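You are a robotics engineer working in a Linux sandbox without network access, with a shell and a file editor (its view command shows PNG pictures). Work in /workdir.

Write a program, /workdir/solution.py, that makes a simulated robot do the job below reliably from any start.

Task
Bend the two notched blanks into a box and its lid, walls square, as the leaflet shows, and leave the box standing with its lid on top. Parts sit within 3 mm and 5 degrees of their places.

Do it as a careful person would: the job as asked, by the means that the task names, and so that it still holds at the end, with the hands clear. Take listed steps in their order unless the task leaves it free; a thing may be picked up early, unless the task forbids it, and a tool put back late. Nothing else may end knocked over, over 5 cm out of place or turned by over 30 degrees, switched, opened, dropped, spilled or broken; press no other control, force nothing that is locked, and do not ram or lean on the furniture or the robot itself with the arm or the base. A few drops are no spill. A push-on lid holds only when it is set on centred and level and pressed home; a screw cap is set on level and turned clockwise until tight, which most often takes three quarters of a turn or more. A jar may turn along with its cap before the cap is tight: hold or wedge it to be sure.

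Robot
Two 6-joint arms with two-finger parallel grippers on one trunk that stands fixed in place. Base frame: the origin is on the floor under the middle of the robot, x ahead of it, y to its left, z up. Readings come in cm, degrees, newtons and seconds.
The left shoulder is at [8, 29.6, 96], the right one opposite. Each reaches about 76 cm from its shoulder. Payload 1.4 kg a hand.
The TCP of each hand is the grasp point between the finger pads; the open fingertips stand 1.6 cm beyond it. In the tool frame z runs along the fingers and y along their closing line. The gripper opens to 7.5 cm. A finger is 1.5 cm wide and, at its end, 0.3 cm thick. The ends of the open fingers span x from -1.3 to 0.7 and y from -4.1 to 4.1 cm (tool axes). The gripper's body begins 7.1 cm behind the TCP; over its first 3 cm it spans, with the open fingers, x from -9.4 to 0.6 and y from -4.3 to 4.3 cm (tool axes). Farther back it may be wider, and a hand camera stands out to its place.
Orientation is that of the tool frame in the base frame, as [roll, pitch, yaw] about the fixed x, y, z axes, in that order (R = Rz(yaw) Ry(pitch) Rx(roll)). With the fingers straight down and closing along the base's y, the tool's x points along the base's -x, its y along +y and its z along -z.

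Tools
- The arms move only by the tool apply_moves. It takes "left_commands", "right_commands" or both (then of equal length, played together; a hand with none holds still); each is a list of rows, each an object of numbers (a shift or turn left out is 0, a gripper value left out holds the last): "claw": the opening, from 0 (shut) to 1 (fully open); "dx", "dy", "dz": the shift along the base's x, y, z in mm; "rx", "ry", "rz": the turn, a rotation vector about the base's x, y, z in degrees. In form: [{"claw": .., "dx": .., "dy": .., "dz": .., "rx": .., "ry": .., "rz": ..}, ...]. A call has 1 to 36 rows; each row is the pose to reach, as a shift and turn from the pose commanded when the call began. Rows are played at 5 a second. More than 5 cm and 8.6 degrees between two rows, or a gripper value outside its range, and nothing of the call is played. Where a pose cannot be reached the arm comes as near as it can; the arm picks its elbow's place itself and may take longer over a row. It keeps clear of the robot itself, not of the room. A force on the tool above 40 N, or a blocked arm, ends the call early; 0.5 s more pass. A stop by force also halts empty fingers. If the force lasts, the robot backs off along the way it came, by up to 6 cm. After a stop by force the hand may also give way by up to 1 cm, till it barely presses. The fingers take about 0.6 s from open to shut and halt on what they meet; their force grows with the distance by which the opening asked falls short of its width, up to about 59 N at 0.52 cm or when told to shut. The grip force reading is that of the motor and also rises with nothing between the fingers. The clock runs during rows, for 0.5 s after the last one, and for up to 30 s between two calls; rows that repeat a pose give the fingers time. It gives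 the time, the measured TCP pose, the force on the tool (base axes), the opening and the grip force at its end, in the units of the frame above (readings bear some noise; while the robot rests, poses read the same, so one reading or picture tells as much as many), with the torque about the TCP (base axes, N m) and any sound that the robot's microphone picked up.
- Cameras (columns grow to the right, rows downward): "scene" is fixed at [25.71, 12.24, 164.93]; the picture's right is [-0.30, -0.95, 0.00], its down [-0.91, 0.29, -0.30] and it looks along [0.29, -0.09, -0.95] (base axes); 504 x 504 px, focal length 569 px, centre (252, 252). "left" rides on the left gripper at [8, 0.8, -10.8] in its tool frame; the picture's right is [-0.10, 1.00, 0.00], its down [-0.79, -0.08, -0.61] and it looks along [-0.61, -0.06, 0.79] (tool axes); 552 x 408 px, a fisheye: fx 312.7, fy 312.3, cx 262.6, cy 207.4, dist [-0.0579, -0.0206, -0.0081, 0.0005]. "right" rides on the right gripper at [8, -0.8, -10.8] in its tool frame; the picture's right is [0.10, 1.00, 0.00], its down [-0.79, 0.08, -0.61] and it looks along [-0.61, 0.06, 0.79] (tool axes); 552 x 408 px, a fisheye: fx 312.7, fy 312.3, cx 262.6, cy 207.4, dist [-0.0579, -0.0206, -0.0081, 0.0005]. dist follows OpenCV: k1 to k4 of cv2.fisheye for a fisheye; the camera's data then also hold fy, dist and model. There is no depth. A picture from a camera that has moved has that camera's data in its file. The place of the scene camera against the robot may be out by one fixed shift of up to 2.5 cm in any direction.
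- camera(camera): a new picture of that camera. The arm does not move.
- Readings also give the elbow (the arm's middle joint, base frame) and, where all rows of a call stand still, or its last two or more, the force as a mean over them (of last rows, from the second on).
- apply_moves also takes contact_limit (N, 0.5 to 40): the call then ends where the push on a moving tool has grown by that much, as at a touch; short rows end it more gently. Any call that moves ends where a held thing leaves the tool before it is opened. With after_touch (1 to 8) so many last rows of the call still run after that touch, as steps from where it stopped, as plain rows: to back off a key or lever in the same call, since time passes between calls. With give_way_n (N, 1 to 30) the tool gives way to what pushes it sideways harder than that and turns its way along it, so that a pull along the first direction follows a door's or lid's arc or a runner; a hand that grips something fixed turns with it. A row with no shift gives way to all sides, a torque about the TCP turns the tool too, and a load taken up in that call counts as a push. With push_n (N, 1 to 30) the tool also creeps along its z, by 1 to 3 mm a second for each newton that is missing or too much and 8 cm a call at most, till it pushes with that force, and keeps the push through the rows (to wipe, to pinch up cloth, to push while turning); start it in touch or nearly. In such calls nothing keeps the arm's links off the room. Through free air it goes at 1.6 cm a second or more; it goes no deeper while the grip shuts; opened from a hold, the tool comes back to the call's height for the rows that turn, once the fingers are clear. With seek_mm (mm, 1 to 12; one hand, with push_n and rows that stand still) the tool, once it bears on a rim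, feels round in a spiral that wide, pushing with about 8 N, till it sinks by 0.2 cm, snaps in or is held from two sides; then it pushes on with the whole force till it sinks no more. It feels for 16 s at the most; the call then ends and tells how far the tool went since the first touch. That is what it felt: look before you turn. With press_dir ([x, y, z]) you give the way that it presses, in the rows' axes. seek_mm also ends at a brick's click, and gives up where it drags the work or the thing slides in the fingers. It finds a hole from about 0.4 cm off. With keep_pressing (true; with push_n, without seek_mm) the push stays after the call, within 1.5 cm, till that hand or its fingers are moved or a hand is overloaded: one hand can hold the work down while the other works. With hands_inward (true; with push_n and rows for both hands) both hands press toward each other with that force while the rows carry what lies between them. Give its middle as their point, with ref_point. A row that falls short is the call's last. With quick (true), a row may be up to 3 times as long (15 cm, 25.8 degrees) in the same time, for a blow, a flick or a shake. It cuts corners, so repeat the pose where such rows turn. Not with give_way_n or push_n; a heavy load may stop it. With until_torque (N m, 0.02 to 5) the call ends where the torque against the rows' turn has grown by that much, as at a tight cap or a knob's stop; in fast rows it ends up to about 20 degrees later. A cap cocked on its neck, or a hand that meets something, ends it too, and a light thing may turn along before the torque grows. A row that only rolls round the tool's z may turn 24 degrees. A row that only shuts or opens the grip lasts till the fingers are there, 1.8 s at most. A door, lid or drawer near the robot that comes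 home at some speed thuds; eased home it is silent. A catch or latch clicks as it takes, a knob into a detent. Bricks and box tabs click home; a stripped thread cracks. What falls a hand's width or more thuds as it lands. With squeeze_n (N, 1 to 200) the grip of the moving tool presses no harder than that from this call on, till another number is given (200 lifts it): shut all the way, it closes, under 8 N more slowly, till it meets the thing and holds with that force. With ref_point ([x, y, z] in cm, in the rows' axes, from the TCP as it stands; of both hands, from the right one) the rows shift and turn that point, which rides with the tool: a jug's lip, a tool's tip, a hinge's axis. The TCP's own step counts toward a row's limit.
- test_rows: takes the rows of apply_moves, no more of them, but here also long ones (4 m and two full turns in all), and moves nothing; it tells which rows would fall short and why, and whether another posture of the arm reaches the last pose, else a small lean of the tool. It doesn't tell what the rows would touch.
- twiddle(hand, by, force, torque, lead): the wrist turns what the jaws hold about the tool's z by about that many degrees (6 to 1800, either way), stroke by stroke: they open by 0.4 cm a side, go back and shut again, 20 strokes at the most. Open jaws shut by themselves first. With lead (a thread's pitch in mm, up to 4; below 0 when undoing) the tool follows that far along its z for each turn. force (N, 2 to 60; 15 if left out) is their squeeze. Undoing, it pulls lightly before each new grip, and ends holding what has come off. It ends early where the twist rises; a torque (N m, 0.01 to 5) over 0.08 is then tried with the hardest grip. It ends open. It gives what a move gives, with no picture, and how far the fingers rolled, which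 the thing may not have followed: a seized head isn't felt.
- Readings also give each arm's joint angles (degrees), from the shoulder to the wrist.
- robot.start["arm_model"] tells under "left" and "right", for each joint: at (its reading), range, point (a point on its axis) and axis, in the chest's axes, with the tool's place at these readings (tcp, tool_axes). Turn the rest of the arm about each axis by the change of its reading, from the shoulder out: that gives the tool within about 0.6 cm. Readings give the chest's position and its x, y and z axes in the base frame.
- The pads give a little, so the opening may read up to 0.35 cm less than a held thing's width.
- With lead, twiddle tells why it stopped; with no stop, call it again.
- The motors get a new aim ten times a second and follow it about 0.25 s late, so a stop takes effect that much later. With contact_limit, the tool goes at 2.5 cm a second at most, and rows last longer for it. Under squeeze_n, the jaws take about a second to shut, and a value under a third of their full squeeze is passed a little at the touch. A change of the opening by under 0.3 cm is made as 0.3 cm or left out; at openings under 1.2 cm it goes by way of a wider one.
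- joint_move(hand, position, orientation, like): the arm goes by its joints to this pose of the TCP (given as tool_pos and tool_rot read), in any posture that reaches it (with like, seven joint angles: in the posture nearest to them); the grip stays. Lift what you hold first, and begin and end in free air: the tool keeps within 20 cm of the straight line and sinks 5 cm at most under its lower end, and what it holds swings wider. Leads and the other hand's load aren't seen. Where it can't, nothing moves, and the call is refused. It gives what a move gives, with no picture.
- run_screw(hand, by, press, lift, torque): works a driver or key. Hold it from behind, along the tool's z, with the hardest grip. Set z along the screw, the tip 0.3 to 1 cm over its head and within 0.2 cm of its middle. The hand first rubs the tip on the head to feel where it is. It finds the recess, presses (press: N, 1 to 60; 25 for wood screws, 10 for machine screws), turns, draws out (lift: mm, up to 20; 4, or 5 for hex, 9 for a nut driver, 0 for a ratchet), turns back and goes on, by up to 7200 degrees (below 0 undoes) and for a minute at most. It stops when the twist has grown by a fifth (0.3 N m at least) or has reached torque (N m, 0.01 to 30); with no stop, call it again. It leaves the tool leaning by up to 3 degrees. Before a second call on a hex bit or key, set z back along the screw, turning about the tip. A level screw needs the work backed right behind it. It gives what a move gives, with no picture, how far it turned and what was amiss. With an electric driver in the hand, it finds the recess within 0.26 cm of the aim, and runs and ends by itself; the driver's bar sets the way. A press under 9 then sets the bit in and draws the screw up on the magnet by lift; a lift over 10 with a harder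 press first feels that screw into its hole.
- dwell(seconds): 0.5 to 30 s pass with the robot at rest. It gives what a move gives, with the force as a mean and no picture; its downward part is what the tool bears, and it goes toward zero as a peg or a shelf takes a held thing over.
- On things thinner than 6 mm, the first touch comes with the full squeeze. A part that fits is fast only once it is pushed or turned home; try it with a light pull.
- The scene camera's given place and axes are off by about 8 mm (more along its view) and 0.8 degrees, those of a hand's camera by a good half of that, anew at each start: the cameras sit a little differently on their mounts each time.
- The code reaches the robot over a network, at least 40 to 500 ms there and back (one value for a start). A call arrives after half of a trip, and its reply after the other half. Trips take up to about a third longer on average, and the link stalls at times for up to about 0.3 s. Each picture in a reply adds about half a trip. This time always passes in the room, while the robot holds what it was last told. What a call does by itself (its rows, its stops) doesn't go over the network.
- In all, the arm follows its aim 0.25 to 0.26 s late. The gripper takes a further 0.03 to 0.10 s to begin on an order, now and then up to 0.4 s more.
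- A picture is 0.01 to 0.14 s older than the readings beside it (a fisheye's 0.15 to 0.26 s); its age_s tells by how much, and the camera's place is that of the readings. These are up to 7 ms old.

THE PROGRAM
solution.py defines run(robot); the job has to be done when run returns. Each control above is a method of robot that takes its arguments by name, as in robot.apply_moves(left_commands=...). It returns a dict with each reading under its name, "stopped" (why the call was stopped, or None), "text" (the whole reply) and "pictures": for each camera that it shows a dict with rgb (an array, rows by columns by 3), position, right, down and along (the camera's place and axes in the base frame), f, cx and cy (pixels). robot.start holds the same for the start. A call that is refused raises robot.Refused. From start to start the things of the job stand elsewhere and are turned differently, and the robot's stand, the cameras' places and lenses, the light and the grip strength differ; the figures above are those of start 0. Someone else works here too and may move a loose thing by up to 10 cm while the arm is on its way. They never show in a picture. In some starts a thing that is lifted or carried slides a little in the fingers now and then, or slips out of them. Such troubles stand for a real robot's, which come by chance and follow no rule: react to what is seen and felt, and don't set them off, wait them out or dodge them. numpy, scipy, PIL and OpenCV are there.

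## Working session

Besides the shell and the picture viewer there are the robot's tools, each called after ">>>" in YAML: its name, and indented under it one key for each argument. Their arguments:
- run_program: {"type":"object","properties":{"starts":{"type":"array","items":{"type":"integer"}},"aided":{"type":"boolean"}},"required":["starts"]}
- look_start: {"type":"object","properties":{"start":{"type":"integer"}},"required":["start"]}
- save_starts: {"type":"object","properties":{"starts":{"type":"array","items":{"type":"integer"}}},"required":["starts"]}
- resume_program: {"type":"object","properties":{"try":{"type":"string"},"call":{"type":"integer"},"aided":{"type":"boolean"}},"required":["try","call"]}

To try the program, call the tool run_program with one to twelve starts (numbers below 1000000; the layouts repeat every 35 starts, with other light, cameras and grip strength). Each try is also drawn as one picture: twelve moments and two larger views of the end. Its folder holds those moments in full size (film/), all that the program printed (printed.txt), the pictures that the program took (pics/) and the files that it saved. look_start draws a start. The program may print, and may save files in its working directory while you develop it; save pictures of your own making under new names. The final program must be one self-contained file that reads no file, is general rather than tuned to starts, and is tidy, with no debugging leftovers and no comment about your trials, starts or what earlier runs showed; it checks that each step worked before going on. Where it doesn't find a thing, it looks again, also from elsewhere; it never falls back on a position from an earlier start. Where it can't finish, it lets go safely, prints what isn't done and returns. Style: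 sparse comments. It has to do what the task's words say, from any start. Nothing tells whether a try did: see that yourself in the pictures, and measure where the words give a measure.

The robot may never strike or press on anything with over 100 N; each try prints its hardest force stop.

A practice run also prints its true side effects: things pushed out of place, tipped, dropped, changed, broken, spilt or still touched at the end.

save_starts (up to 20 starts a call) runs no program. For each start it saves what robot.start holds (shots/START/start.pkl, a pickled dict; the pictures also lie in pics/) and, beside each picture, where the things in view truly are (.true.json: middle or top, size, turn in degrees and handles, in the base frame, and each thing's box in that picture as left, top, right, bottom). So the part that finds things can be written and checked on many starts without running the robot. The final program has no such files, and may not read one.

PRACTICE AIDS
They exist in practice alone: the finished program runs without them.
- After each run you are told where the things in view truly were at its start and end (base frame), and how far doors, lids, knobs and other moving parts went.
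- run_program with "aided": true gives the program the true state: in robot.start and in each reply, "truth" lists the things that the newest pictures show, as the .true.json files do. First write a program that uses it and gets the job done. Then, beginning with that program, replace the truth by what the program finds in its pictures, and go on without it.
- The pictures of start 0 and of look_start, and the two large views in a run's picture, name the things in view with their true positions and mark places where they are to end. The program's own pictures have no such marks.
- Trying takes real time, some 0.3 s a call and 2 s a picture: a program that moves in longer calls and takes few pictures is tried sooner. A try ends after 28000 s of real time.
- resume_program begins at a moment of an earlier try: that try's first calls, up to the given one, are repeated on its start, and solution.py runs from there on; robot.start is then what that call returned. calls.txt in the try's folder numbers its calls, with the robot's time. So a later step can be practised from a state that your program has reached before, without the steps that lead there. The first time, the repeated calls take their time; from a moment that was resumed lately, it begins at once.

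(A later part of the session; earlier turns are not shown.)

```bash
cd /workdir && cat src/a_geom.py src/b_arm.py
```

```text
"""Folds two tin blanks over their blocks, turns the box up and puts the lid on it."""
import re
from collections import namedtuple
from contextlib import suppress

import cv2
import numpy as np
from scipy.ndimage import map_coordinates
from scipy.spatial.distance import cdist
from scipy.spatial.transform import Rotation

# Lengths are in cm, angles in degrees, poses are 4 x 4 matrices. Most helpers also take stacks of them.


class Trouble(Exception):
    """A step went wrong."""


def vec(*v):
    return np.array(v, float)


def norm(v):
    return np.linalg.norm(v, axis=-1)


def unit(v):
    return v / (norm(v)[..., None] + 1e-12)


def rot(v):
    v = np.radians(np.asarray(v, float))
    K, t = np.cross(np.eye(3), unit(v)[..., None, :]), norm(v)[..., None, None]
    return np.eye(3) + np.sin(t) * K + (1 - np.cos(t)) * K @ K


def frame(p=(0, 0, 0), R=np.eye(3)):
    p = np.asarray(p, float)
    T = np.zeros(np.broadcast_shapes(p.shape[:-1], R.shape[:-2]) + (4, 4))
    T[..., :3, :3], T[..., :3, 3], T[..., 3, 3] = R, p, 1
    return T


def shift(x=0.0, y=0.0, z=0.0):
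    return frame(np.stack(np.broadcast_arrays(x, y, z), -1))


def turn(x=0.0, y=0.0, z=0.0):
    return frame(R=rot(np.stack(np.broadcast_arrays(x, y, z), -1)))


inv = np.linalg.inv


def apply(T, P):
    P = np.asarray(P, float)
    if P.ndim == 1:
        return T[..., :3, :3] @ P + T[..., :3, 3]
    return P @ np.swapaxes(T[..., :3, :3], -1, -2) + T[..., None, :3, 3]


def nudge(T, x):
    """T turned by x[:3] about its own origin and shifted by x[3:6], in the outer axes."""
    return frame(T[..., :3, 3] + x[..., 3:6], rot(x[..., :3]) @ T[..., :3, :3])


def between(A, B):
    return np.r_[Rotation.from_matrix(B[:3, :3] @ A[:3, :3].T).as_rotvec(degrees=True), B[:3, 3] - A[:3, 3]]


def line(A, B, step=1.0):
    d = between(A, B)
    n = int(max(norm(d[3:]), norm(d[:3]) / 4) / step) + 1
    return nudge(A, d * np.arange(1, n + 1)[:, None] / n)


def heading(T):
    return np.degrees(np.arctan2(T[1, 0], T[0, 0]))


def slant(T):
    return np.degrees(np.arccos(min(abs(T[2, 2]), 1)))


def lack(value, wanted):
    """0 where the value is as large as wanted, 1 where it is 0, and steeply more below."""
    return np.maximum(1 - value / wanted, 0) ** 2 + 30 * np.maximum(-value / wanted, 0)


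UP = vec(0, 0, 1)
DOWN = turn(y=180)
BOTH_WAYS = turn(z=vec(0, 180))


# ---------------------------------------------------------------- arms

STIFFNESS = vec(320, 320, 300, 13, 14, 10.4)  # of the motors, N m / rad
FLEX = 0.16  # what the links yield unread, as a share of what the motors yield
TIP_MIDDLE = vec(0.1, 0, 1.55)
ROW_KEYS = ("rx", "ry", "rz", "dx", "dy", "dz")


class Arm:
    """One arm. `aim` is the commanded pose; `offsets` and `local` take readings to true poses."""

    def __init__(self, rig, side):
        self.rig, self.side = rig, side
        self.sign = 1 if side == "left" else -1
        model = rig.robot.start["arm_model"][side]
        used = norm(np.array(model["axis"])) > 0.5
        chest = frame(rig.state["chest position"], np.array(rig.state["chest axes"], float).T)
        self.zero = np.array(model["at"], float)[used]
        self.limits = np.array(model["range"], float)[used]
        self.points = apply(chest, np.array(model["point"])[used])
        self.axes = unit(np.array(model["axis"], float)[used] @ chest[:3, :3].T)
        self.read()
        self.first = self.aim = self.seen_at = self.reading
        straight = np.r_[self.zero[:4], 90, self.zero[5]]  # `solve` starts from a wrist in the arm's plane
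        (self.first, self.points, self.axes), self.zero = self.chain(straight), straight
        self.offsets, self.local = np.zeros(6), np.zeros(6)
        self.mount = self.given_mount = None
        self.adrift = False

    def read(self):
        s = self.rig.state
        R = Rotation.from_euler("xyz", s[self.side + "_tool_rot"], degrees=True).as_matrix()
        self.reading = frame(s[self.side + "_tool_pos"], R)

    @property
    def gap(self):
        return float(self.rig.state[self.side + "_finger_gap"])

    @property
    def force(self):
        s = self.rig.state
        return np.array(s.get(self.side + "_mean force", s[self.side + "_force"]), float)

    @property
    def lead(self):
        return self.solve(self.aim)[0] - self.solve(self.reading)[0]

    @property
    def joints(self):
        return self.solve(self.reading)[0] + self.offsets - FLEX * self.lead

    @property
    def pose(self):
        return nudge(self.chain(self.joints)[0], self.local)

    def chain(self, q):
        """The tool's pose and each joint's point and axis at these angles."""
        T, points, axes = frame(np.zeros(q.shape[:-1] + (3,))), [], []
        for i, (p, a) in enumerate(zip(self.points, self.axes)):
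            points.append(apply(T, p))
            axes.append(T[..., :3, :3] @ a)
            R = rot(a * (q[..., i, None] - self.zero[i]))
            T = T @ frame(p - R @ p, R)
        return T @ self.first, np.stack(points, -2), np.stack(axes, -2)

    def solve(self, T):
        """Joint angles for a pose, and their least distance from a limit (negative: out of reach)."""
        P, A = self.points, self.axes
        ahead, M = np.cross(A[1], UP), T @ inv(self.first)
        wrist = P[5] + A[5] * ((P[4] - P[5]) @ A[5])
        w = apply(M, wrist) - P[0]
        swing = np.angle((w @ ahead + 1j * (w @ A[1])) / ((wrist - P[0]) @ ahead + 1j * ((wrist - P[0]) @ A[1])))
        back = rot(UP * -np.degrees(swing)[..., None])
        R, w = back @ M[..., :3, :3], (back @ w[..., None])[..., 0]

        def flat(v):
            return v @ ahead + 1j * (v @ UP)

        pitch = -np.angle(flat(R @ A[5]) / flat(A[5]))
        yaw = (np.arcsin(np.clip(R @ A[5] @ A[1], -1, 1)) - np.arcsin(A[5] @ A[1])) * np.sign(np.cross(A[4], A[5]) @ A[1])
        rest = rot(A[4] * -np.degrees(yaw)[..., None]) @ rot(A[1] * -np.degrees(pitch)[..., None]) @ R @ A[4]
        roll = np.arctan2(rest @ np.cross(A[5], A[4]), rest @ A[4])
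        upper, fore = flat(P[2] - P[1]), flat(P[3] - P[2])
        span = flat(w) - flat(wrist - P[3]) * np.exp(-1j * pitch) - flat(P[1] - P[0])
        cosine = (abs(span) ** 2 - abs(upper) ** 2 - abs(fore) ** 2) / (2 * abs(upper) * abs(fore))
        bend = np.arccos(np.clip(cosine, -1, 1))
        elbow = bend + np.angle(fore / upper)
        lift = -np.angle(span / (upper + fore * np.exp(-1j * elbow)))
        q = self.zero + np.degrees(np.stack([swing * A[0, 2], lift, elbow, pitch - lift - elbow, yaw, roll], -1))
        q = (q + 180) % 360 - 180
        room = np.minimum(q - self.limits[:, 0], self.limits[:, 1] - q).min(-1)
        return q, np.minimum(room, np.where(cosine < 1, np.degrees(bend) - 20, -20 * cosine))

    def levers(self, q):
        """Each joint's torque per newton at the fingertips."""
        T, points, axes = self.chain(q)
        return np.cross(axes, apply(T, TIP_MIDDLE)[..., None, :] - points) / 100

    def yielding(self, q, force):
        """How far each joint's aim has to lead for the fingertips to push with this force."""
        return np.degrees((self.levers(q) * force[..., None, :]).sum(-1) / STIFFNESS) * (1 + FLEX)

    def stiffness(self, q):
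        """The fingertips' stiffness matrix in N / cm."""
        levers = self.levers(q)
        return inv(100 * (1 + FLEX) * (np.swapaxes(levers, -1, -2) / STIFFNESS) @ levers + 1e-6 * np.eye(3))

    def aims(self, T, force=None):
        """The poses to command for these true poses."""
        q = self.solve(nudge(T, -self.local))[0]
        return self.chain(q - self.offsets + (0 if force is None else self.yielding(q, force)))[0]

    def reachable(self, T):
        q, room = self.solve(T)
        return T if room > 2 else self.chain(np.clip(q, self.limits[:, 0] + 2, self.limits[:, 1] - 2))[0]

    def slide(self, T, step=1.0):
        """A straight move through free air."""
        return self.rig.move({self: self.aims(line(self.pose, T, step))})

    def anchor(self):
        """After a stop the commanded pose is only roughly known; a joint move sets it anew."""
        angles = Rotation.from_matrix(self.aim[:3, :3]).as_euler("xyz", degrees=True)
        try:
            self.rig.note_reply(self.rig.robot.joint_move(hand=self.side, position=self.aim[:3, 3].tolist(), orientation=angles.tolist(),
                                                          like=list(self.rig.state[self.side + "_joint angles"])))
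            self.adrift = False
        except self.rig.robot.Refused:
            self.aim = self.reading

    def settle(self, T, within=0.07, tries=3):
        """Moves on until the tool is there, as friction leaves it short of its aim."""
        for _ in range(tries):
            e = between(self.pose, T)
            if np.abs(e[3:]).max() < within and np.abs(e[:3]).max() < 8 * within:
                break
            self.rig.move({self: [nudge(self.aim, 0.8 * e)]})

    def jaws(self, gap, force=200):
        return self.rig.move({self: [self.aim]}, rows=4, gap=gap, squeeze_n=force)


class Rig:
    def __init__(self, robot):
        self.robot = robot
        self.state = dict(robot.start)
        self.left, self.right = self.arms = Arm(self, "left"), Arm(self, "right")

    def other(self, arm):
        return self.right if arm is self.left else self.left

    def note_reply(self, reply):
        self.state = {**{key: value for key, value in self.state.items() if "mean" not in key}, **reply}
        for arm in self.arms:
            arm.read()

    def move(self, paths, step=4.5, rows=1, gap=None, **options):
        """Plays the paths (arm: aims) together; tells whether they ran to their ends."""
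        plans = {}
        for arm, path in paths.items():
            plan = plans[arm] = [arm.aim]
            for T in path:
                d = between(plan[-1], arm.reachable(T))
                n = max(int(max(norm(d[:3]) / 8, norm(d[3:]) / step)) + 1, rows)
                plan += list(nudge(plan[-1], d * np.arange(1, n + 1)[:, None] / n))
        count = max(map(len, plans.values())) + 1
        for first in range(0, count, 36):
            played = {arm: [plan[min(i, len(plan) - 1)] for i in range(first, min(first + 36, count) + 1)] for arm, plan in plans.items()}
            claw = {} if gap is None else {"claw": gap / 7.5}
            commands = {arm.side + "_commands": [dict(zip(ROW_KEYS, (between(arm.aim, T) * (1, 1, 1, 10, 10, 10)).tolist()), **claw)
                                                 for T in poses[1:]] for arm, poses in played.items()}
            reply = self.robot.apply_moves(**commands, **options)
            self.note_reply(reply)
            short = {key.split()[0]: re.search(r"row (\d+)", str(text)) for key, text in reply.items() if "hand out of reach" in key}
            row = min([int(match[1]) for match in short.values() if match], default=min(count - first, 36))
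            for arm, poses in played.items():
                arm.aim, arm.adrift = poses[row], arm.adrift or bool(reply["stopped"] or short)
                if reply["stopped"]:
                    arm.aim = arm.reading
                elif arm.side in short:
                    arm.aim = min(line(poses[row], poses[row - 1], 0.1), key=lambda T: norm(between(T, arm.reading)))
            if reply["stopped"] or short:
                return False
        return True
```

```bash
cd /workdir && cat src/g_job.py
```

```text
# ---------------------------------------------------------------- the job

OUTLOOKS = ((35, 17, 93, 0), (38, 14, 90, 25), (33, 24, 95, 30), (40, 20, 95, -20), (29, 15, 92, -10), (36, 28, 91, -35))
GENTLE, FIRM = 14, 24  # newtons of grip; more than gentle bends the walls in at the rim


class Job:
    def __init__(self, robot):
        self.rig = Rig(robot)
        self.world = World(self.rig)
        self.left, self.right = self.rig.arms
        self.box, self.lid = self.world.trays
        self.troubles, self.pushes = (Trouble, robot.Refused), 0

    def rest_pose(self, arm):
        return shift(30, arm.sign * 36, 95) @ turn(y=-12) @ DOWN

    def travel(self, arm, T, gap=None):
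        """Moves through free air to T, by the shortest of a few routes that keeps clear."""
        world, other = self.world, self.rig.other(arm)
        theirs, start, width = arm_spheres(other, other.joints, other.gap), arm.pose, max(arm.gap, gap or 0)
        load = world.load(arm)
        if arm.solve(T)[1] < 0:
            raise Trouble(f"the {arm.side} hand cannot reach")

        def raised(T, height):
            back = unit(vec(*arm.points[0][:2], 0) - T[:3, 3] * vec(1, 1, 0))
            poses = [shift(*(UP * height + back * height * part)) @ T for part in (0.3, 0.7, 1.2)]
            return next((P for P in poses if arm.solve(P)[1] > 4), poses[0])

        def joints(stops):
            qs = [arm.solve(P)[0] for P in [start] + stops]
            return np.vstack([np.linspace(a, b, int(np.abs(b - a).max() / 4) + 3)[1:] for a, b in zip(qs, qs[1:])])

        rest, best = self.rest_pose(arm), None
        routes = [[T]] + [[raised(start, a), raised(T, b), T] for a, b in ((2, 2), (5, 2), (2, 5), (5, 5), (9, 9))]
        routes += [[raised(start, h), rest, raised(T, h), T] for h in (3, 7)]
        for k, stops in enumerate(routes):
            q = joints(stops)
            spheres = arm_spheres(arm, q, width, load)
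            free = np.minimum(world.room(spheres, carried=load), apart(spheres, theirs))
            ends = np.minimum(free[0] + 0.3 * norm(spheres[0][:, 0] - spheres[0][0, 0]), free[-1] + 0.3 * norm(spheres[0][:, 0] - spheres[0][-1, 0]))
            cost = 0.1 * k + 10 * np.maximum(np.minimum(ends - 0.2, 2.2) - free, 0).max() + 100 * (min(arm.solve(P)[1] for P in stops) < 1)
            if best is None or cost < best[0]:
                best = (cost, q, k, free.min())
        if best[0] > 3: note('  travel', arm.side, float(best[0]), best[2], float(best[3]))  # dev
        done = self.rig.move({arm: arm.aims(arm.chain(best[1])[0])}, gap=gap)
        if done and arm.adrift:
            arm.anchor()
        self.check_grip(arm)
        if not done:
            raise Trouble(f"the {arm.side} arm was stopped on its way")

    def park(self, *arms):
        for arm in arms:
            if arm.adrift or norm(between(arm.pose, self.rest_pose(arm))) > 6:
                self.travel(arm, self.rest_pose(arm))

    def calibrate(self):
        """Finds each hand camera's true place on its gripper from the fingers in its picture."""
        mounts = {arm: [] for arm in self.rig.arms}
        for x, y, z, lean in ((33, 28, 93, 10), (36, 24, 89, 10), (31, 20, 88, 20), (39, 30, 88, 0), (34, 33, 88, 15)):
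            todo = [arm for arm in mounts if len(mounts[arm]) < 2]
            if not todo:
                break
            self.rig.move({arm: [shift(x, arm.sign * y, z) @ turn(y=-lean) @ DOWN] for arm in todo}, step=3, gap=7.5)
            for arm in todo:
                view = self.world.picture(arm.side)
                arm.given_mount = inv(arm.reading) @ view.pose
                mount = find_mount(view, arm.given_mount, arm.gap)
                if mount is not None:
                    mounts[arm].append(between(arm.given_mount, mount))
        for arm, found in mounts.items():
            if not found:
                raise Trouble(f"the {arm.side} camera does not see its fingers")
            note('mount', *found)  # dev
            arm.mount = nudge(arm.given_mount, np.mean(found, 0))

    def survey(self):
        """Looks over the bench with the empty hands until each part that lies there has been seen twice."""
        world, taken = self.world, []
        arms = [arm for arm in self.rig.arms if world.load(arm) is None]
        seen = {tray: 0 for tray in world.trays if tray.holder is None}
        for k, (x, y, z, yaw) in enumerate(OUTLOOKS):
            for arm in arms:
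                inward = 0 if len(arms) == 2 else 12
                self.travel(arm, shift(x, 4 + arm.sign * (y - inward), z) @ turn(z=-arm.sign * yaw) @ turn(y=-12) @ DOWN, 0)
            views = {arm: world.view(arm) for arm in arms}
            for tray in seen:
                if tray.seat is not None and not k:
                    world.loosen(tray, yaw=2, xy=0.5)
                if k == 2 and not seen[tray] and tray.vacated is None and tray.angles.max() > 10:
                    for flap, angle in enumerate(tray.angles):
                        world.swing(tray, flap, angle, 20)
                for arm in arms[::1 if tray is self.box else -1]:
                    if tray is self.box and world.covered:
                        world.observe(arm, views[arm], tray, 0.75)
                        seen[tray] = 2 * (seen[self.lid] > 0)
                    elif tray.seat is not None and world.observe(arm, views[arm], tray, 0.7):
                        seen[tray] += 1
                    elif seen[tray] < 2 and (k or tray.seat is None) and world.find(arm, views[arm], tray):
                        seen[tray] = 1
            for arm in arms:
                views[arm].pose = arm.pose @ arm.mount
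                if world.known and world.baulk is None:
                    world.find_baulk(views[arm])
            taken += views.values()
            if k and min(seen.values(), default=2) >= 2 and world.baulk is not None:
                return world.find_room(taken)
        raise Trouble("not found: " + (" and ".join(tray.name for tray in seen if seen[tray] < 2) or "the timber behind the blanks"))

    def hover(self, tray, poses_of, gap=0.0, away=UP):
        """Brings the hands to just short of the poses that `poses_of` gives for the tray, and looks."""
        world, missed = self.world, 0
        for _ in range(5):
            goals = {arm: frame(away * min(1.2 + 2 * world.doubt(arm, tray), 5)) @ T for arm, T in poses_of().items()}
            for arm, T in goals.items():
                self.travel(arm, T, gap)
            ahead = {arm: between(arm.pose, T)[3:] for arm, T in poses_of().items()}
            world.loosen(tray, yaw=0.3, xy=0.05)
            if not any([world.look(arm, tray) for arm in goals]):
                missed += 1
                world.loosen(tray, yaw=3, xy=0.6)
                if missed == 2:
                    break
            elif all(norm(between(arm.pose, T)[3:] - ahead[arm]) < 0.4 for arm, T in poses_of().items()):
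                return
        raise Trouble(f"lost sight of the {tray.name}")

    def press(self, pushes, angles, forces=None, away=0.0, rows=3):
        """Aims each fingertip at its flap's angle, with a force that leans a little toward the hinge."""
        aims = {}
        for arm, push in pushes.items():
            force = -forces[arm] * push.normal(angles[arm] + 5) if forces else None
            aims[arm] = [arm.aims(frame(away * push.normal(angles[arm])) @ push.pose(angles[arm]), force)]
        return self.rig.move(aims, rows=rows)

    def follow(self, tray, pushes):
        """Looks while the hands press, and tells how each one touches its flap."""
        world = self.world
        world.loosen(tray, yaw=0.5, xy=0.1)
        for arm, push in pushes.items():
            world.swing(tray, push.flap, push.progress(arm.pose).angle, 8)
            world.unsettle(arm)
        for arm in pushes:
            world.look(arm, tray)
        touches = {arm: push.progress(arm.pose) for arm, push in pushes.items()}
        for arm, t in touches.items(): note('   ', arm.side[0], 'at', float(t.angle), 'r', float(t.lever), 'hold', float(t.hold), t.stray[:2].round(1), 'F', (pushes[arm].axes(t.angle) @ (arm.force @ tray.pose[:3, :3])).round(), '|', told(tray) if arm is self.right else tray.angles.round())  # dev
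        return touches

    def stroke(self, tray, pushes):
        """Bends two flaps on in steps, as long as both fingertips stay in place. Tells whether they got there."""
        angle = {arm: tray.angles[push.flap] for arm, push in pushes.items()}
        force = {arm: min(0.6 * push.needed(angle[arm]), 20) for arm, push in pushes.items()}
        goal, torques, done = dict(angle), [], False
        for arm, push in pushes.items():
            start = frame(0.4 * push.normal(angle[arm])) @ push.pose(angle[arm])
            arm.slide(start)
            arm.settle(start)
        self.press(pushes, angle, away=-0.25)
        for step in range(20):
            if not self.press(pushes, goal, force, rows=3 if step else 5):
                break
            touches, strayed = self.follow(tray, pushes), False
            for arm, push in pushes.items():
                touch, normal = touches[arm], push.normal(touches[arm].angle)
                felt, needed = arm.force @ normal, push.force_at(touch.lever)
                if step and angle[arm] + 4 < touch.angle < 75:
                    torques.append(felt * touch.lever / 100)
                    tray.torque[push.flap % 2::2] = np.median(torques + [tray.torque[push.flap]])
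                if touch.hold < 0.22 or needed > min(1.5 * push.needed(touch.angle), 36) or felt > 35:
                    strayed, push.bias = True, np.clip(push.bias - 0.7 * touch.stray, -1, 1)
                lag = np.radians(goal[arm] - touch.angle) * touch.lever * (normal @ arm.stiffness(arm.joints) @ normal)
                force[arm] += min(np.clip(0.5 * lag, -3, 3) if step else 0.25 * force[arm], 1.5 * needed + 2 - felt, 33 - felt)
                angle[arm] = touch.angle
                if felt > 0.5 * needed:
                    push.reached = max(push.reached, touch.angle)
            behind = [angle[arm] for arm, push in pushes.items() if angle[arm] < min(PUSHED_TO[push.flap] - 5, 74)]
            done = not behind
            if done or strayed:
                break
            goal = {arm: max(min(min(behind) + 14, PUSHED_TO[push.flap] + 2), angle[arm]) for arm, push in pushes.items()}
        for arm, push in pushes.items():
            if done and push.flap == NEAR:
                self.press(pushes, {**goal, arm: 90}, force, rows=4)
                self.press_home(arm, push, touches[arm].lever)
                angle = {each: touch.angle for each, touch in self.follow(tray, pushes).items()}
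                done = angle[arm] > 85
        self.press(pushes, angle, rows=5)
        self.press(pushes, angle, away=0.7)
        self.rig.move({arm: [shift(z=0.8 * tray.wall) @ arm.aim] for arm in pushes})
        for arm, push in pushes.items():
            self.world.swing(tray, push.flap, *((91, 2.5) if done and push.flap == NEAR else (angle[arm], 7)))
            self.world.unsettle(arm, fresh=True)
        self.world.loosen(tray, yaw=2, xy=0.4)
        return done

    def press_home(self, arm, push, lever):
        """Presses a wall against the block, with more than the force that bends it."""
        for _ in range(6):
            short = min(1.2 * push.force_at(lever) + 3, 21) - arm.force @ push.normal(90)
            note('    home', float(short), told(push.tray))  # dev
            extra = arm.yielding(arm.joints, -min(short + 1, 3) * push.normal(93))
            if short < 0.5 or not self.rig.move({arm: [arm.chain(arm.solve(arm.aim)[0] + extra)[0]]}, rows=2):
                break

    def fold(self, tray, flaps):
        for strokes in range(6):
            if strokes % 3 == 0:
                pushes = plan_fold(self.world, tray, flaps)
                self.park(*pushes)
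            self.hover(tray, lambda: {arm: push.pose(tray.angles[push.flap]) for arm, push in pushes.items()})
            done = self.stroke(tray, pushes)
            note('  bent', done, told(tray), tray.angles.round(), tray.torque[:2].round(2) * 100)  # dev
            if done:
                return
        raise Trouble(f"the walls of the {tray.name} did not bend")

    def straddle(self, arm, tray, grip):
        """Brings the open jaws over the long walls."""
        away = -np.sign(grip[2, 2]) * tray.pose[:3, 2]
        self.hover(tray, lambda: {arm: frame(away * tray.grip_depth) @ tray.pose @ grip}, 7.5, away)
        before = frame(away * (tray.grip_depth + 0.5)) @ tray.pose @ grip
        arm.slide(before)
        arm.settle(before)
        if not arm.slide(tray.pose @ grip, 0.6) or between(arm.pose, tray.pose @ grip)[3:] @ away < -0.8:
            arm.slide(before)
            raise Trouble(f"the fingers met the {tray.name}")
        arm.settle(tray.pose @ grip, 0.12, 1)

    def withdraw(self, arm, tray):
        """Opens the jaws and backs out past the tray's walls."""
        arm.jaws(7.5)
        way = tray.pose[:3, 2]
        arm.slide(frame(-np.sign(way @ arm.pose[:3, 2]) * way * (tray.wall + 1.5)) @ arm.pose)

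    def squeeze(self, tray):
        """Presses the long walls square between the jaws. Both fingers have to meet their walls at once,
        and bear down on them while they slant, or the blank rolls off its block."""
        world, slants = self.world, np.radians(np.clip(tray.angles[LONG], 45, 90))
        depths = np.arange(0.5, min(tray.wall, 3), 0.05)
        out = np.minimum(depths[:, None] / np.tan(slants), tray.wall * np.cos(slants))
        k = np.flatnonzero(out.sum(1) < 7.4 - 2 * tray.reach[LEFT])[-1]
        arm, grip = plan_visit(world, tray, *grips_on(tray, False, depths[-1] - 0.3, np.arange(-5, 5.1), 24))
        grip = shift(0, (out[k, 0] - out[k, 1]) / 2, -apply(grip, FINGER_SKIN)[:, 2].min() - depths[k] + 0.2) @ grip
        lead = shift(y=0.25 * np.sign(out[k, 0] - out[k, 1]) * (tray.angles[LONG].max() > 84), z=-min(1.3, depths[-1] - depths[k] + 0.4))
        self.park(self.rig.other(arm))
        self.straddle(arm, tray, grip)
        self.rig.move({arm: [tray.pose @ lead @ inv(tray.pose) @ arm.aim]}, rows=3)
        note('  bear', float(depths[k]), out[k], arm.force, told(tray))  # dev
        arm.jaws(0)
        square = abs(arm.gap - 2 * tray.reach[LEFT]) < 0.16
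        note('  squeezed', round(100 * arm.gap), self.rig.state[arm.side + '_finger_force'], arm.force, told(tray))  # dev
        self.withdraw(arm, tray)
        world.loosen(tray, yaw=2, xy=0.3)
        for flap in LONG:
            world.swing(tray, flap, *((90, 2) if square else (tray.angles[flap] + 10, 15)))
        world.look(arm, tray)
        if not square:
            self.survey()
        return square

    # ---- carrying

    def check_grip(self, arm):
        tray = self.world.load(arm)
        if tray is not None and arm.gap < 2 * tray.reach[LEFT] - 0.8:
            self.world.hand_over(tray, None)
            raise Trouble(f"the {tray.name} slipped out of the {arm.side} hand")

    def see_grip(self, arm):
        """Measures how the tray sits in the fingers, where it may have slid or swung; tells whether it was seen."""
        world = self.world
        tray, view = world.load(arm), world.view(arm)
        world.loosen(tray, 2, 2, 0.25, 0.25)
        fit = world.match(arm, view, tray)[0]
        swung = list(arm.pose @ turn(y=np.arange(-60, 61, 12)) @ tray.seat) * (fit.share < 0.75)
        return world.choose(arm, view, tray, swung, (5, 5, 0.8, 0.8), 0.7, 1.3 * fit.merit + 5) or world.observe(arm, view, tray)

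    def grasp(self, arm, tray, grip):
        self.straddle(arm, tray, grip)
        arm.jaws(0, GENTLE)
        note('  grasp', round(arm.gap * 100), self.rig.state[arm.side + '_finger_force'], arm.force, told(tray))  # dev
        if not -0.18 < arm.gap - 2 * tray.reach[LEFT] < 0.7:
            self.withdraw(arm, tray)
            raise Trouble(f"the {arm.side} hand missed the {tray.name}")
        self.world.hand_over(tray, arm)

    def pick(self, tray, arm, grip):
        """Lifts the tray clear of what it lies on. Tilted or clamped, it would jam on its block."""
        self.park(self.rig.other(arm))
        self.grasp(arm, tray, grip)
        top, away = apply(tray.pose, tray.hull())[:, 2].max(), -0.5 * tray.flare / tray.wall * tray.pose[:3, 0]
        step = (tray.wall + 2.5) * (UP + away)
        for _ in range(4):
            arm.slide(frame(step) @ arm.pose, 0.4)
            self.check_grip(arm)
            self.see_grip(arm)
            clear = apply(tray.pose, tray.hull())[:, 2].min() - top
            note('  picked', float(clear), arm.force, told(tray))  # dev
            if clear > 0.8:
                return arm.jaws(0, GENTLE if tray.rim_up else FIRM)
            step = UP * (2 - clear) - np.sign(tray.pose[2, 0]) * tray.pose[:3, 0] * (1, 1, 0)  # toward the end that has hooked
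        self.lower(arm, 8)
        self.release(arm, tray)
        raise Trouble(f"the {tray.name} does not come free")

    def lower(self, arm, depth):
        """Goes down until something bears the hand; tells whether it did within that depth."""
        for _ in range(int(depth / 0.25) + 1):
            if not self.rig.move({arm: [shift(z=-0.25) @ arm.aim]}) or arm.force[2] > 5:
                self.check_grip(arm)
                return True
        return False

    def release(self, arm, tray):
        self.world.hand_over(tray, None)
        self.withdraw(arm, tray)

    def land(self, tray, spot):
        arm = tray.holder
        self.park(self.rig.other(arm))
        self.travel(arm, shift(z=2.5) @ spot @ inv(tray.seat))
        self.see_grip(arm)
        arm.slide(shift(z=1) @ spot @ inv(tray.seat))
        arm.settle(shift(z=1) @ spot @ inv(tray.seat), 0.15)
        self.check_grip(arm)
        if not self.lower(arm, 3.5):
            raise Trouble(f"nothing bears the {tray.name}")
        note('  landed', arm.force, between(spot, tray.pose), told(tray))  # dev

    def set_down(self, tray, spot):
        arm, world = tray.holder, self.world
        self.land(tray, spot)
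        world.hand_over(tray, None)
        world.place(tray, frame([*tray.pose[:2, 3], spot[2, 3]], spot[:3, :3]), 0.3, 3, 0.6, 0.4)
        self.withdraw(arm, tray)
        if not world.look(arm, tray):
            raise Trouble(f"the {tray.name} is not where it was set down")
        note('  set down', tray.pose[:3, 3], heading(tray.pose), told(tray))  # dev

    def square_end(self, tray):
        """Stands the held tray on the bench and pushes its far wall flat against an upright face of a block."""
        if tray.squared:
            return
        arm, goal = tray.holder, plan_squaring(self.world, tray)
        way, needed = goal[:3, 0], min(150 * tray.torque[FAR] / tray.wall + 9, 26)
        self.land(tray, frame(-way * (tray.flare + 1)) @ goal)
        start = arm.pose
        hand, force = frame(way * (way @ between(tray.pose, goal)[3:])) @ start, 0
        for _ in range(9):
            self.rig.move({arm: [arm.aims(hand, force * way - 7 * UP)]}, rows=4)
            self.check_grip(arm)
            felt = -arm.force @ way
            note('  square', float(force), float(needed), arm.force, between(hand, arm.pose), told(tray))  # dev
            if felt > needed:
                break
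            force += min(needed + 1.5 - felt, 6)
        short = way @ between(arm.pose, hand)[3:]
        self.rig.move({arm: [arm.aims(hand, -3 * UP), arm.aims(start), arm.aims(shift(z=2.5) @ start)]}, rows=3)
        if felt < needed or short > 0.4 + 0.25 * tray.flare:
            self.world.swing(tray, FAR, min(tray.angles[FAR] + 10, 80), 12)
            raise Trouble(f"the far wall of the {tray.name} is not square")
        self.world.swing(tray, FAR, 90, 1.5)
        self.check_grip(arm)
        self.see_grip(arm)
        note('  squared', float(short), told(tray))  # dev

    def move_aside(self, tray):
        """Stands the tray on a free part of the bench, the same side up."""
        if tray.holder is None:
            self.pick(tray, *plan_carrying(self.world, tray)[:2])
        self.square_end(tray)
        self.set_down(tray, plan_carrying(self.world, tray)[2])

    def turn_over(self, tray):
        """One hand passes the tray to the other, which sets it down the other way up."""
        if tray.holder is None:
            self.pick(tray, *plan_turn(self.world, tray)[:2])
        self.square_end(tray)
        giver, give, meet, take, spot = plan_turn(self.world, tray)
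        taker = self.rig.other(giver)
        note('turn', giver.side, meet[:3, 3], spot[:3, 3], heading(spot))  # dev
        self.park(taker)
        self.travel(giver, meet @ give)
        self.see_grip(giver)
        self.grasp(taker, tray, take)
        self.withdraw(giver, tray)
        self.park(giver)
        self.check_grip(taker)
        self.see_grip(taker)
        self.set_down(tray, spot)

    def feel_side(self, tray):
        """Finds out which side of a fallen tray is up, by whether the shut fingers sink into it."""
        arm, grip = plan_visit(self.world, tray, *grips_on(tray, tray.rim_up, -0.6, (0,), 16))
        self.park(self.rig.other(arm))
        self.hover(tray, lambda: {arm: tray.pose @ grip})
        arm.slide(tray.pose @ grip)
        if self.lower(arm, 1.9) == tray.rim_up:
            tray.pose = tray.pose @ shift(z=-tray.wall) @ turn(x=180)
        tray.side_known = True
        arm.slide(shift(z=4) @ arm.pose)
        note('  felt', tray.name, tray.rim_up, told(tray))  # dev

    def tip_over(self, tray):
        """Pushes a tray that lies on a long wall over, toward one side and the next time toward the other."""
        self.pushes += 1
        way = unit(np.cross(UP, tray.pose[:3, 0]))
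        way *= np.sign(way @ vec(0.5, 1, 0)) * (-1) ** self.pushes
        top = apply(tray.pose, -UP * tray.wall / 2) + UP * (tray.reach[LEFT] - 0.9)
        start = frame(top - way * (tray.wall / 2 + 1.8), np.stack([np.cross(way, UP), way, UP], 1))
        grips, cost = grips_on(tray, False, 0, (0,))
        arm, grip = plan_visit(self.world, tray, inv(tray.pose) @ start @ grips, cost)
        self.park(self.rig.other(arm))
        self.hover(tray, lambda: {arm: shift(z=1.5) @ tray.pose @ grip})
        for move in (0 * UP, way * 6.5, way * 6.5 + UP * 5):
            arm.slide(frame(move) @ tray.pose @ grip, 0.5)
        tray.pose = frame(way * 5) @ tray.pose
        self.survey()

    def orient(self, tray, rim_up):
        """Gets a tray to lie, or to hang in a hand, with the wanted side up."""
        if tray.holder is None and tray.on_side:
            self.tip_over(tray)
            if tray.on_side:
                raise Trouble(f"the {tray.name} lies on its side")
        if not tray.side_known:
            self.feel_side(tray)
        if tray.rim_up != rim_up:
            self.turn_over(tray)

    def cover(self):
        """Hooks one corner of the tilted lid over the box, and draws the box along while levelling the lid."""
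        world, box, lid = self.world, self.box, self.lid
        if lid.holder is None:
            self.pick(lid, *plan_covering(world)[:2])
        self.square_end(lid)
        arm, _, way, steps = plan_covering(world)
        self.park(self.rig.other(arm))

        def hand(step):
            return lid_seat(box.pose @ way, box) @ step @ inv(lid.seat)

        seen = []
        for step in steps[:len(APPROACH)]:
            self.travel(arm, hand(step))
            self.see_grip(arm)
            world.loosen(box, yaw=0.5, xy=0.1)
            seen.append(world.look(arm, box))
            note('  over', seen, world.doubt(arm, box), told(lid)[20:42], told(box)[20:42])  # dev
            if not any(seen) and len(seen) == 2:
                raise Trouble("lost sight of the box")
        for step in steps[len(APPROACH):]:
            arm.slide(hand(step), 0.4)
            arm.settle(hand(step), 0.1, 2)
            self.check_grip(arm)
            note('  entry', between(hand(step), arm.pose), arm.force.round(), told(lid)[20:42], told(box)[20:42])  # dev
        home = hand(np.eye(4))[2, 3]
        for x, y, yaw in ((0, 0, 0), (0.3, 0.3, 2), (-0.3, 0.3, -2), (-0.3, -0.3, 2), (0.3, -0.3, -2)):
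            self.rig.move({arm: [nudge(arm.aim, vec(0, 0, yaw, x, y, 0.3))]})
            self.lower(arm, 3)
            note('  home', float(arm.pose[2, 3] - home), told(lid), told(box))  # dev
            if arm.pose[2, 3] < home + 0.75:
                break
        else:
            arm.slide(shift(z=4) @ arm.pose, 0.4)
            raise Trouble("the lid does not go on")
        self.release(arm, lid)
        world.place(box, frame([*lid.pose[:2, 3], box.pose[2, 3]], box.pose[:3, :3]), 0.3, 3, 0.4, 0.3)
        world.place(lid, lid_seat(box.pose, box), 4, 3, 0.4, 0.7)

    # ---- the whole

    @property
    def box_stands(self):
        box = self.box
        upright = box.holder is None and box.side_known and box.rim_up and slant(box.pose) < 5
        return upright and box.pose[2, 3] < self.world.bench + 1.5 and box.squared

    @property
    def lid_is_on(self):
        rise = self.lid.pose[2, 3] - self.box.pose[2, 3] - self.box.wall
        note('  lid on?', float(rise), slant(self.lid.pose), told(self.lid))  # dev
        return self.box_stands and self.world.covered and slant(self.lid.pose) < 4 and abs(rise) < 0.9

    def form(self, tray):
        """Does all the bending that is done on the block."""
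        for _ in range(3):
            if tray.angles[LONG].min() < 52:
                self.fold(tray, LONG)
            if tray.angles[LONG].min() < 86 and not any(self.squeeze(tray) for _ in range(3)):
                break
            if tray.angles[NEAR] < 87 or tray.angles[FAR] < 50:
                self.fold(tray, ENDS)
                self.park(*self.rig.arms)
            self.survey()
            note('formed', tray.name, tray.angles.round(1), told(tray))  # dev
            tray.formed = tray.angles[LONG].min() > 86 and tray.angles[NEAR] > 87 and tray.angles[FAR] > 50
            if tray.formed:
                return
        raise Trouble(f"the walls of the {tray.name} are not square")

    def assemble(self):
        world, box, lid = self.world, self.box, self.lid

        def awkward():
            return not self.box_stands or rate_covering(world, box.pose @ BOTH_WAYS)[0].min() > 24

        if (lid.holder is not None or world.covered) and awkward():
            self.move_aside(lid)
            self.survey()
        self.orient(box, True)
        if not self.box_stands:
            self.move_aside(box)
        self.orient(lid, False)
        if not world.covered and lid.holder is None and awkward():
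            self.move_aside(box)
        self.cover()
        self.survey()
        if not self.lid_is_on:
            raise Trouble("the lid is not down on the box")

    def work(self):
        if any(arm.mount is None for arm in self.rig.arms):
            self.calibrate()
        self.survey()
        for tray in self.world.trays:
            note(tray.name, tray.pose[:3, 3], heading(tray.pose), tray.angles.round())  # dev
            if not tray.formed:
                self.form(tray)
        if not self.lid_is_on:
            self.assemble()
        self.park(*self.rig.arms)

    def retreat(self):
        for arm in self.rig.arms:
            with suppress(Trouble):
                self.check_grip(arm)
            if arm.pose[2, 3] < self.world.bench + 12:
                arm.slide(shift(z=3) @ arm.pose)
        for arm in sorted(self.rig.arms, key=lambda arm: self.world.load(arm) is not None):
            self.park(arm)

    def give_up(self):
        for tray in self.world.trays:
            with suppress(*self.troubles):
                if tray.holder is not None:
                    self.move_aside(tray)
            with suppress(*self.troubles):
                if tray.holder is not None:
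                    self.lower(tray.holder, 30)
                    self.release(tray.holder, tray)
        with suppress(*self.troubles):
            self.retreat()

    def run(self):
        for attempt in range(10):
            try:
                if attempt:
                    self.retreat()
                self.work()
                return print("Done: the box stands with its lid on.")
            except self.troubles as trouble:
                print(f"Looking again: {trouble}.")
                note('TROUBLE', trouble, told(self.box), '|', told(self.lid))  # dev
        self.give_up()
        unbent = [f"the walls of the {tray.name} are not all bent square" for tray in self.world.trays if tray.angles.min() < 85]
        print("Not done:", "; ".join(unbent + ["the lid is not seen to be on the standing box"]))


def run(robot):
    Job(robot).run()
```

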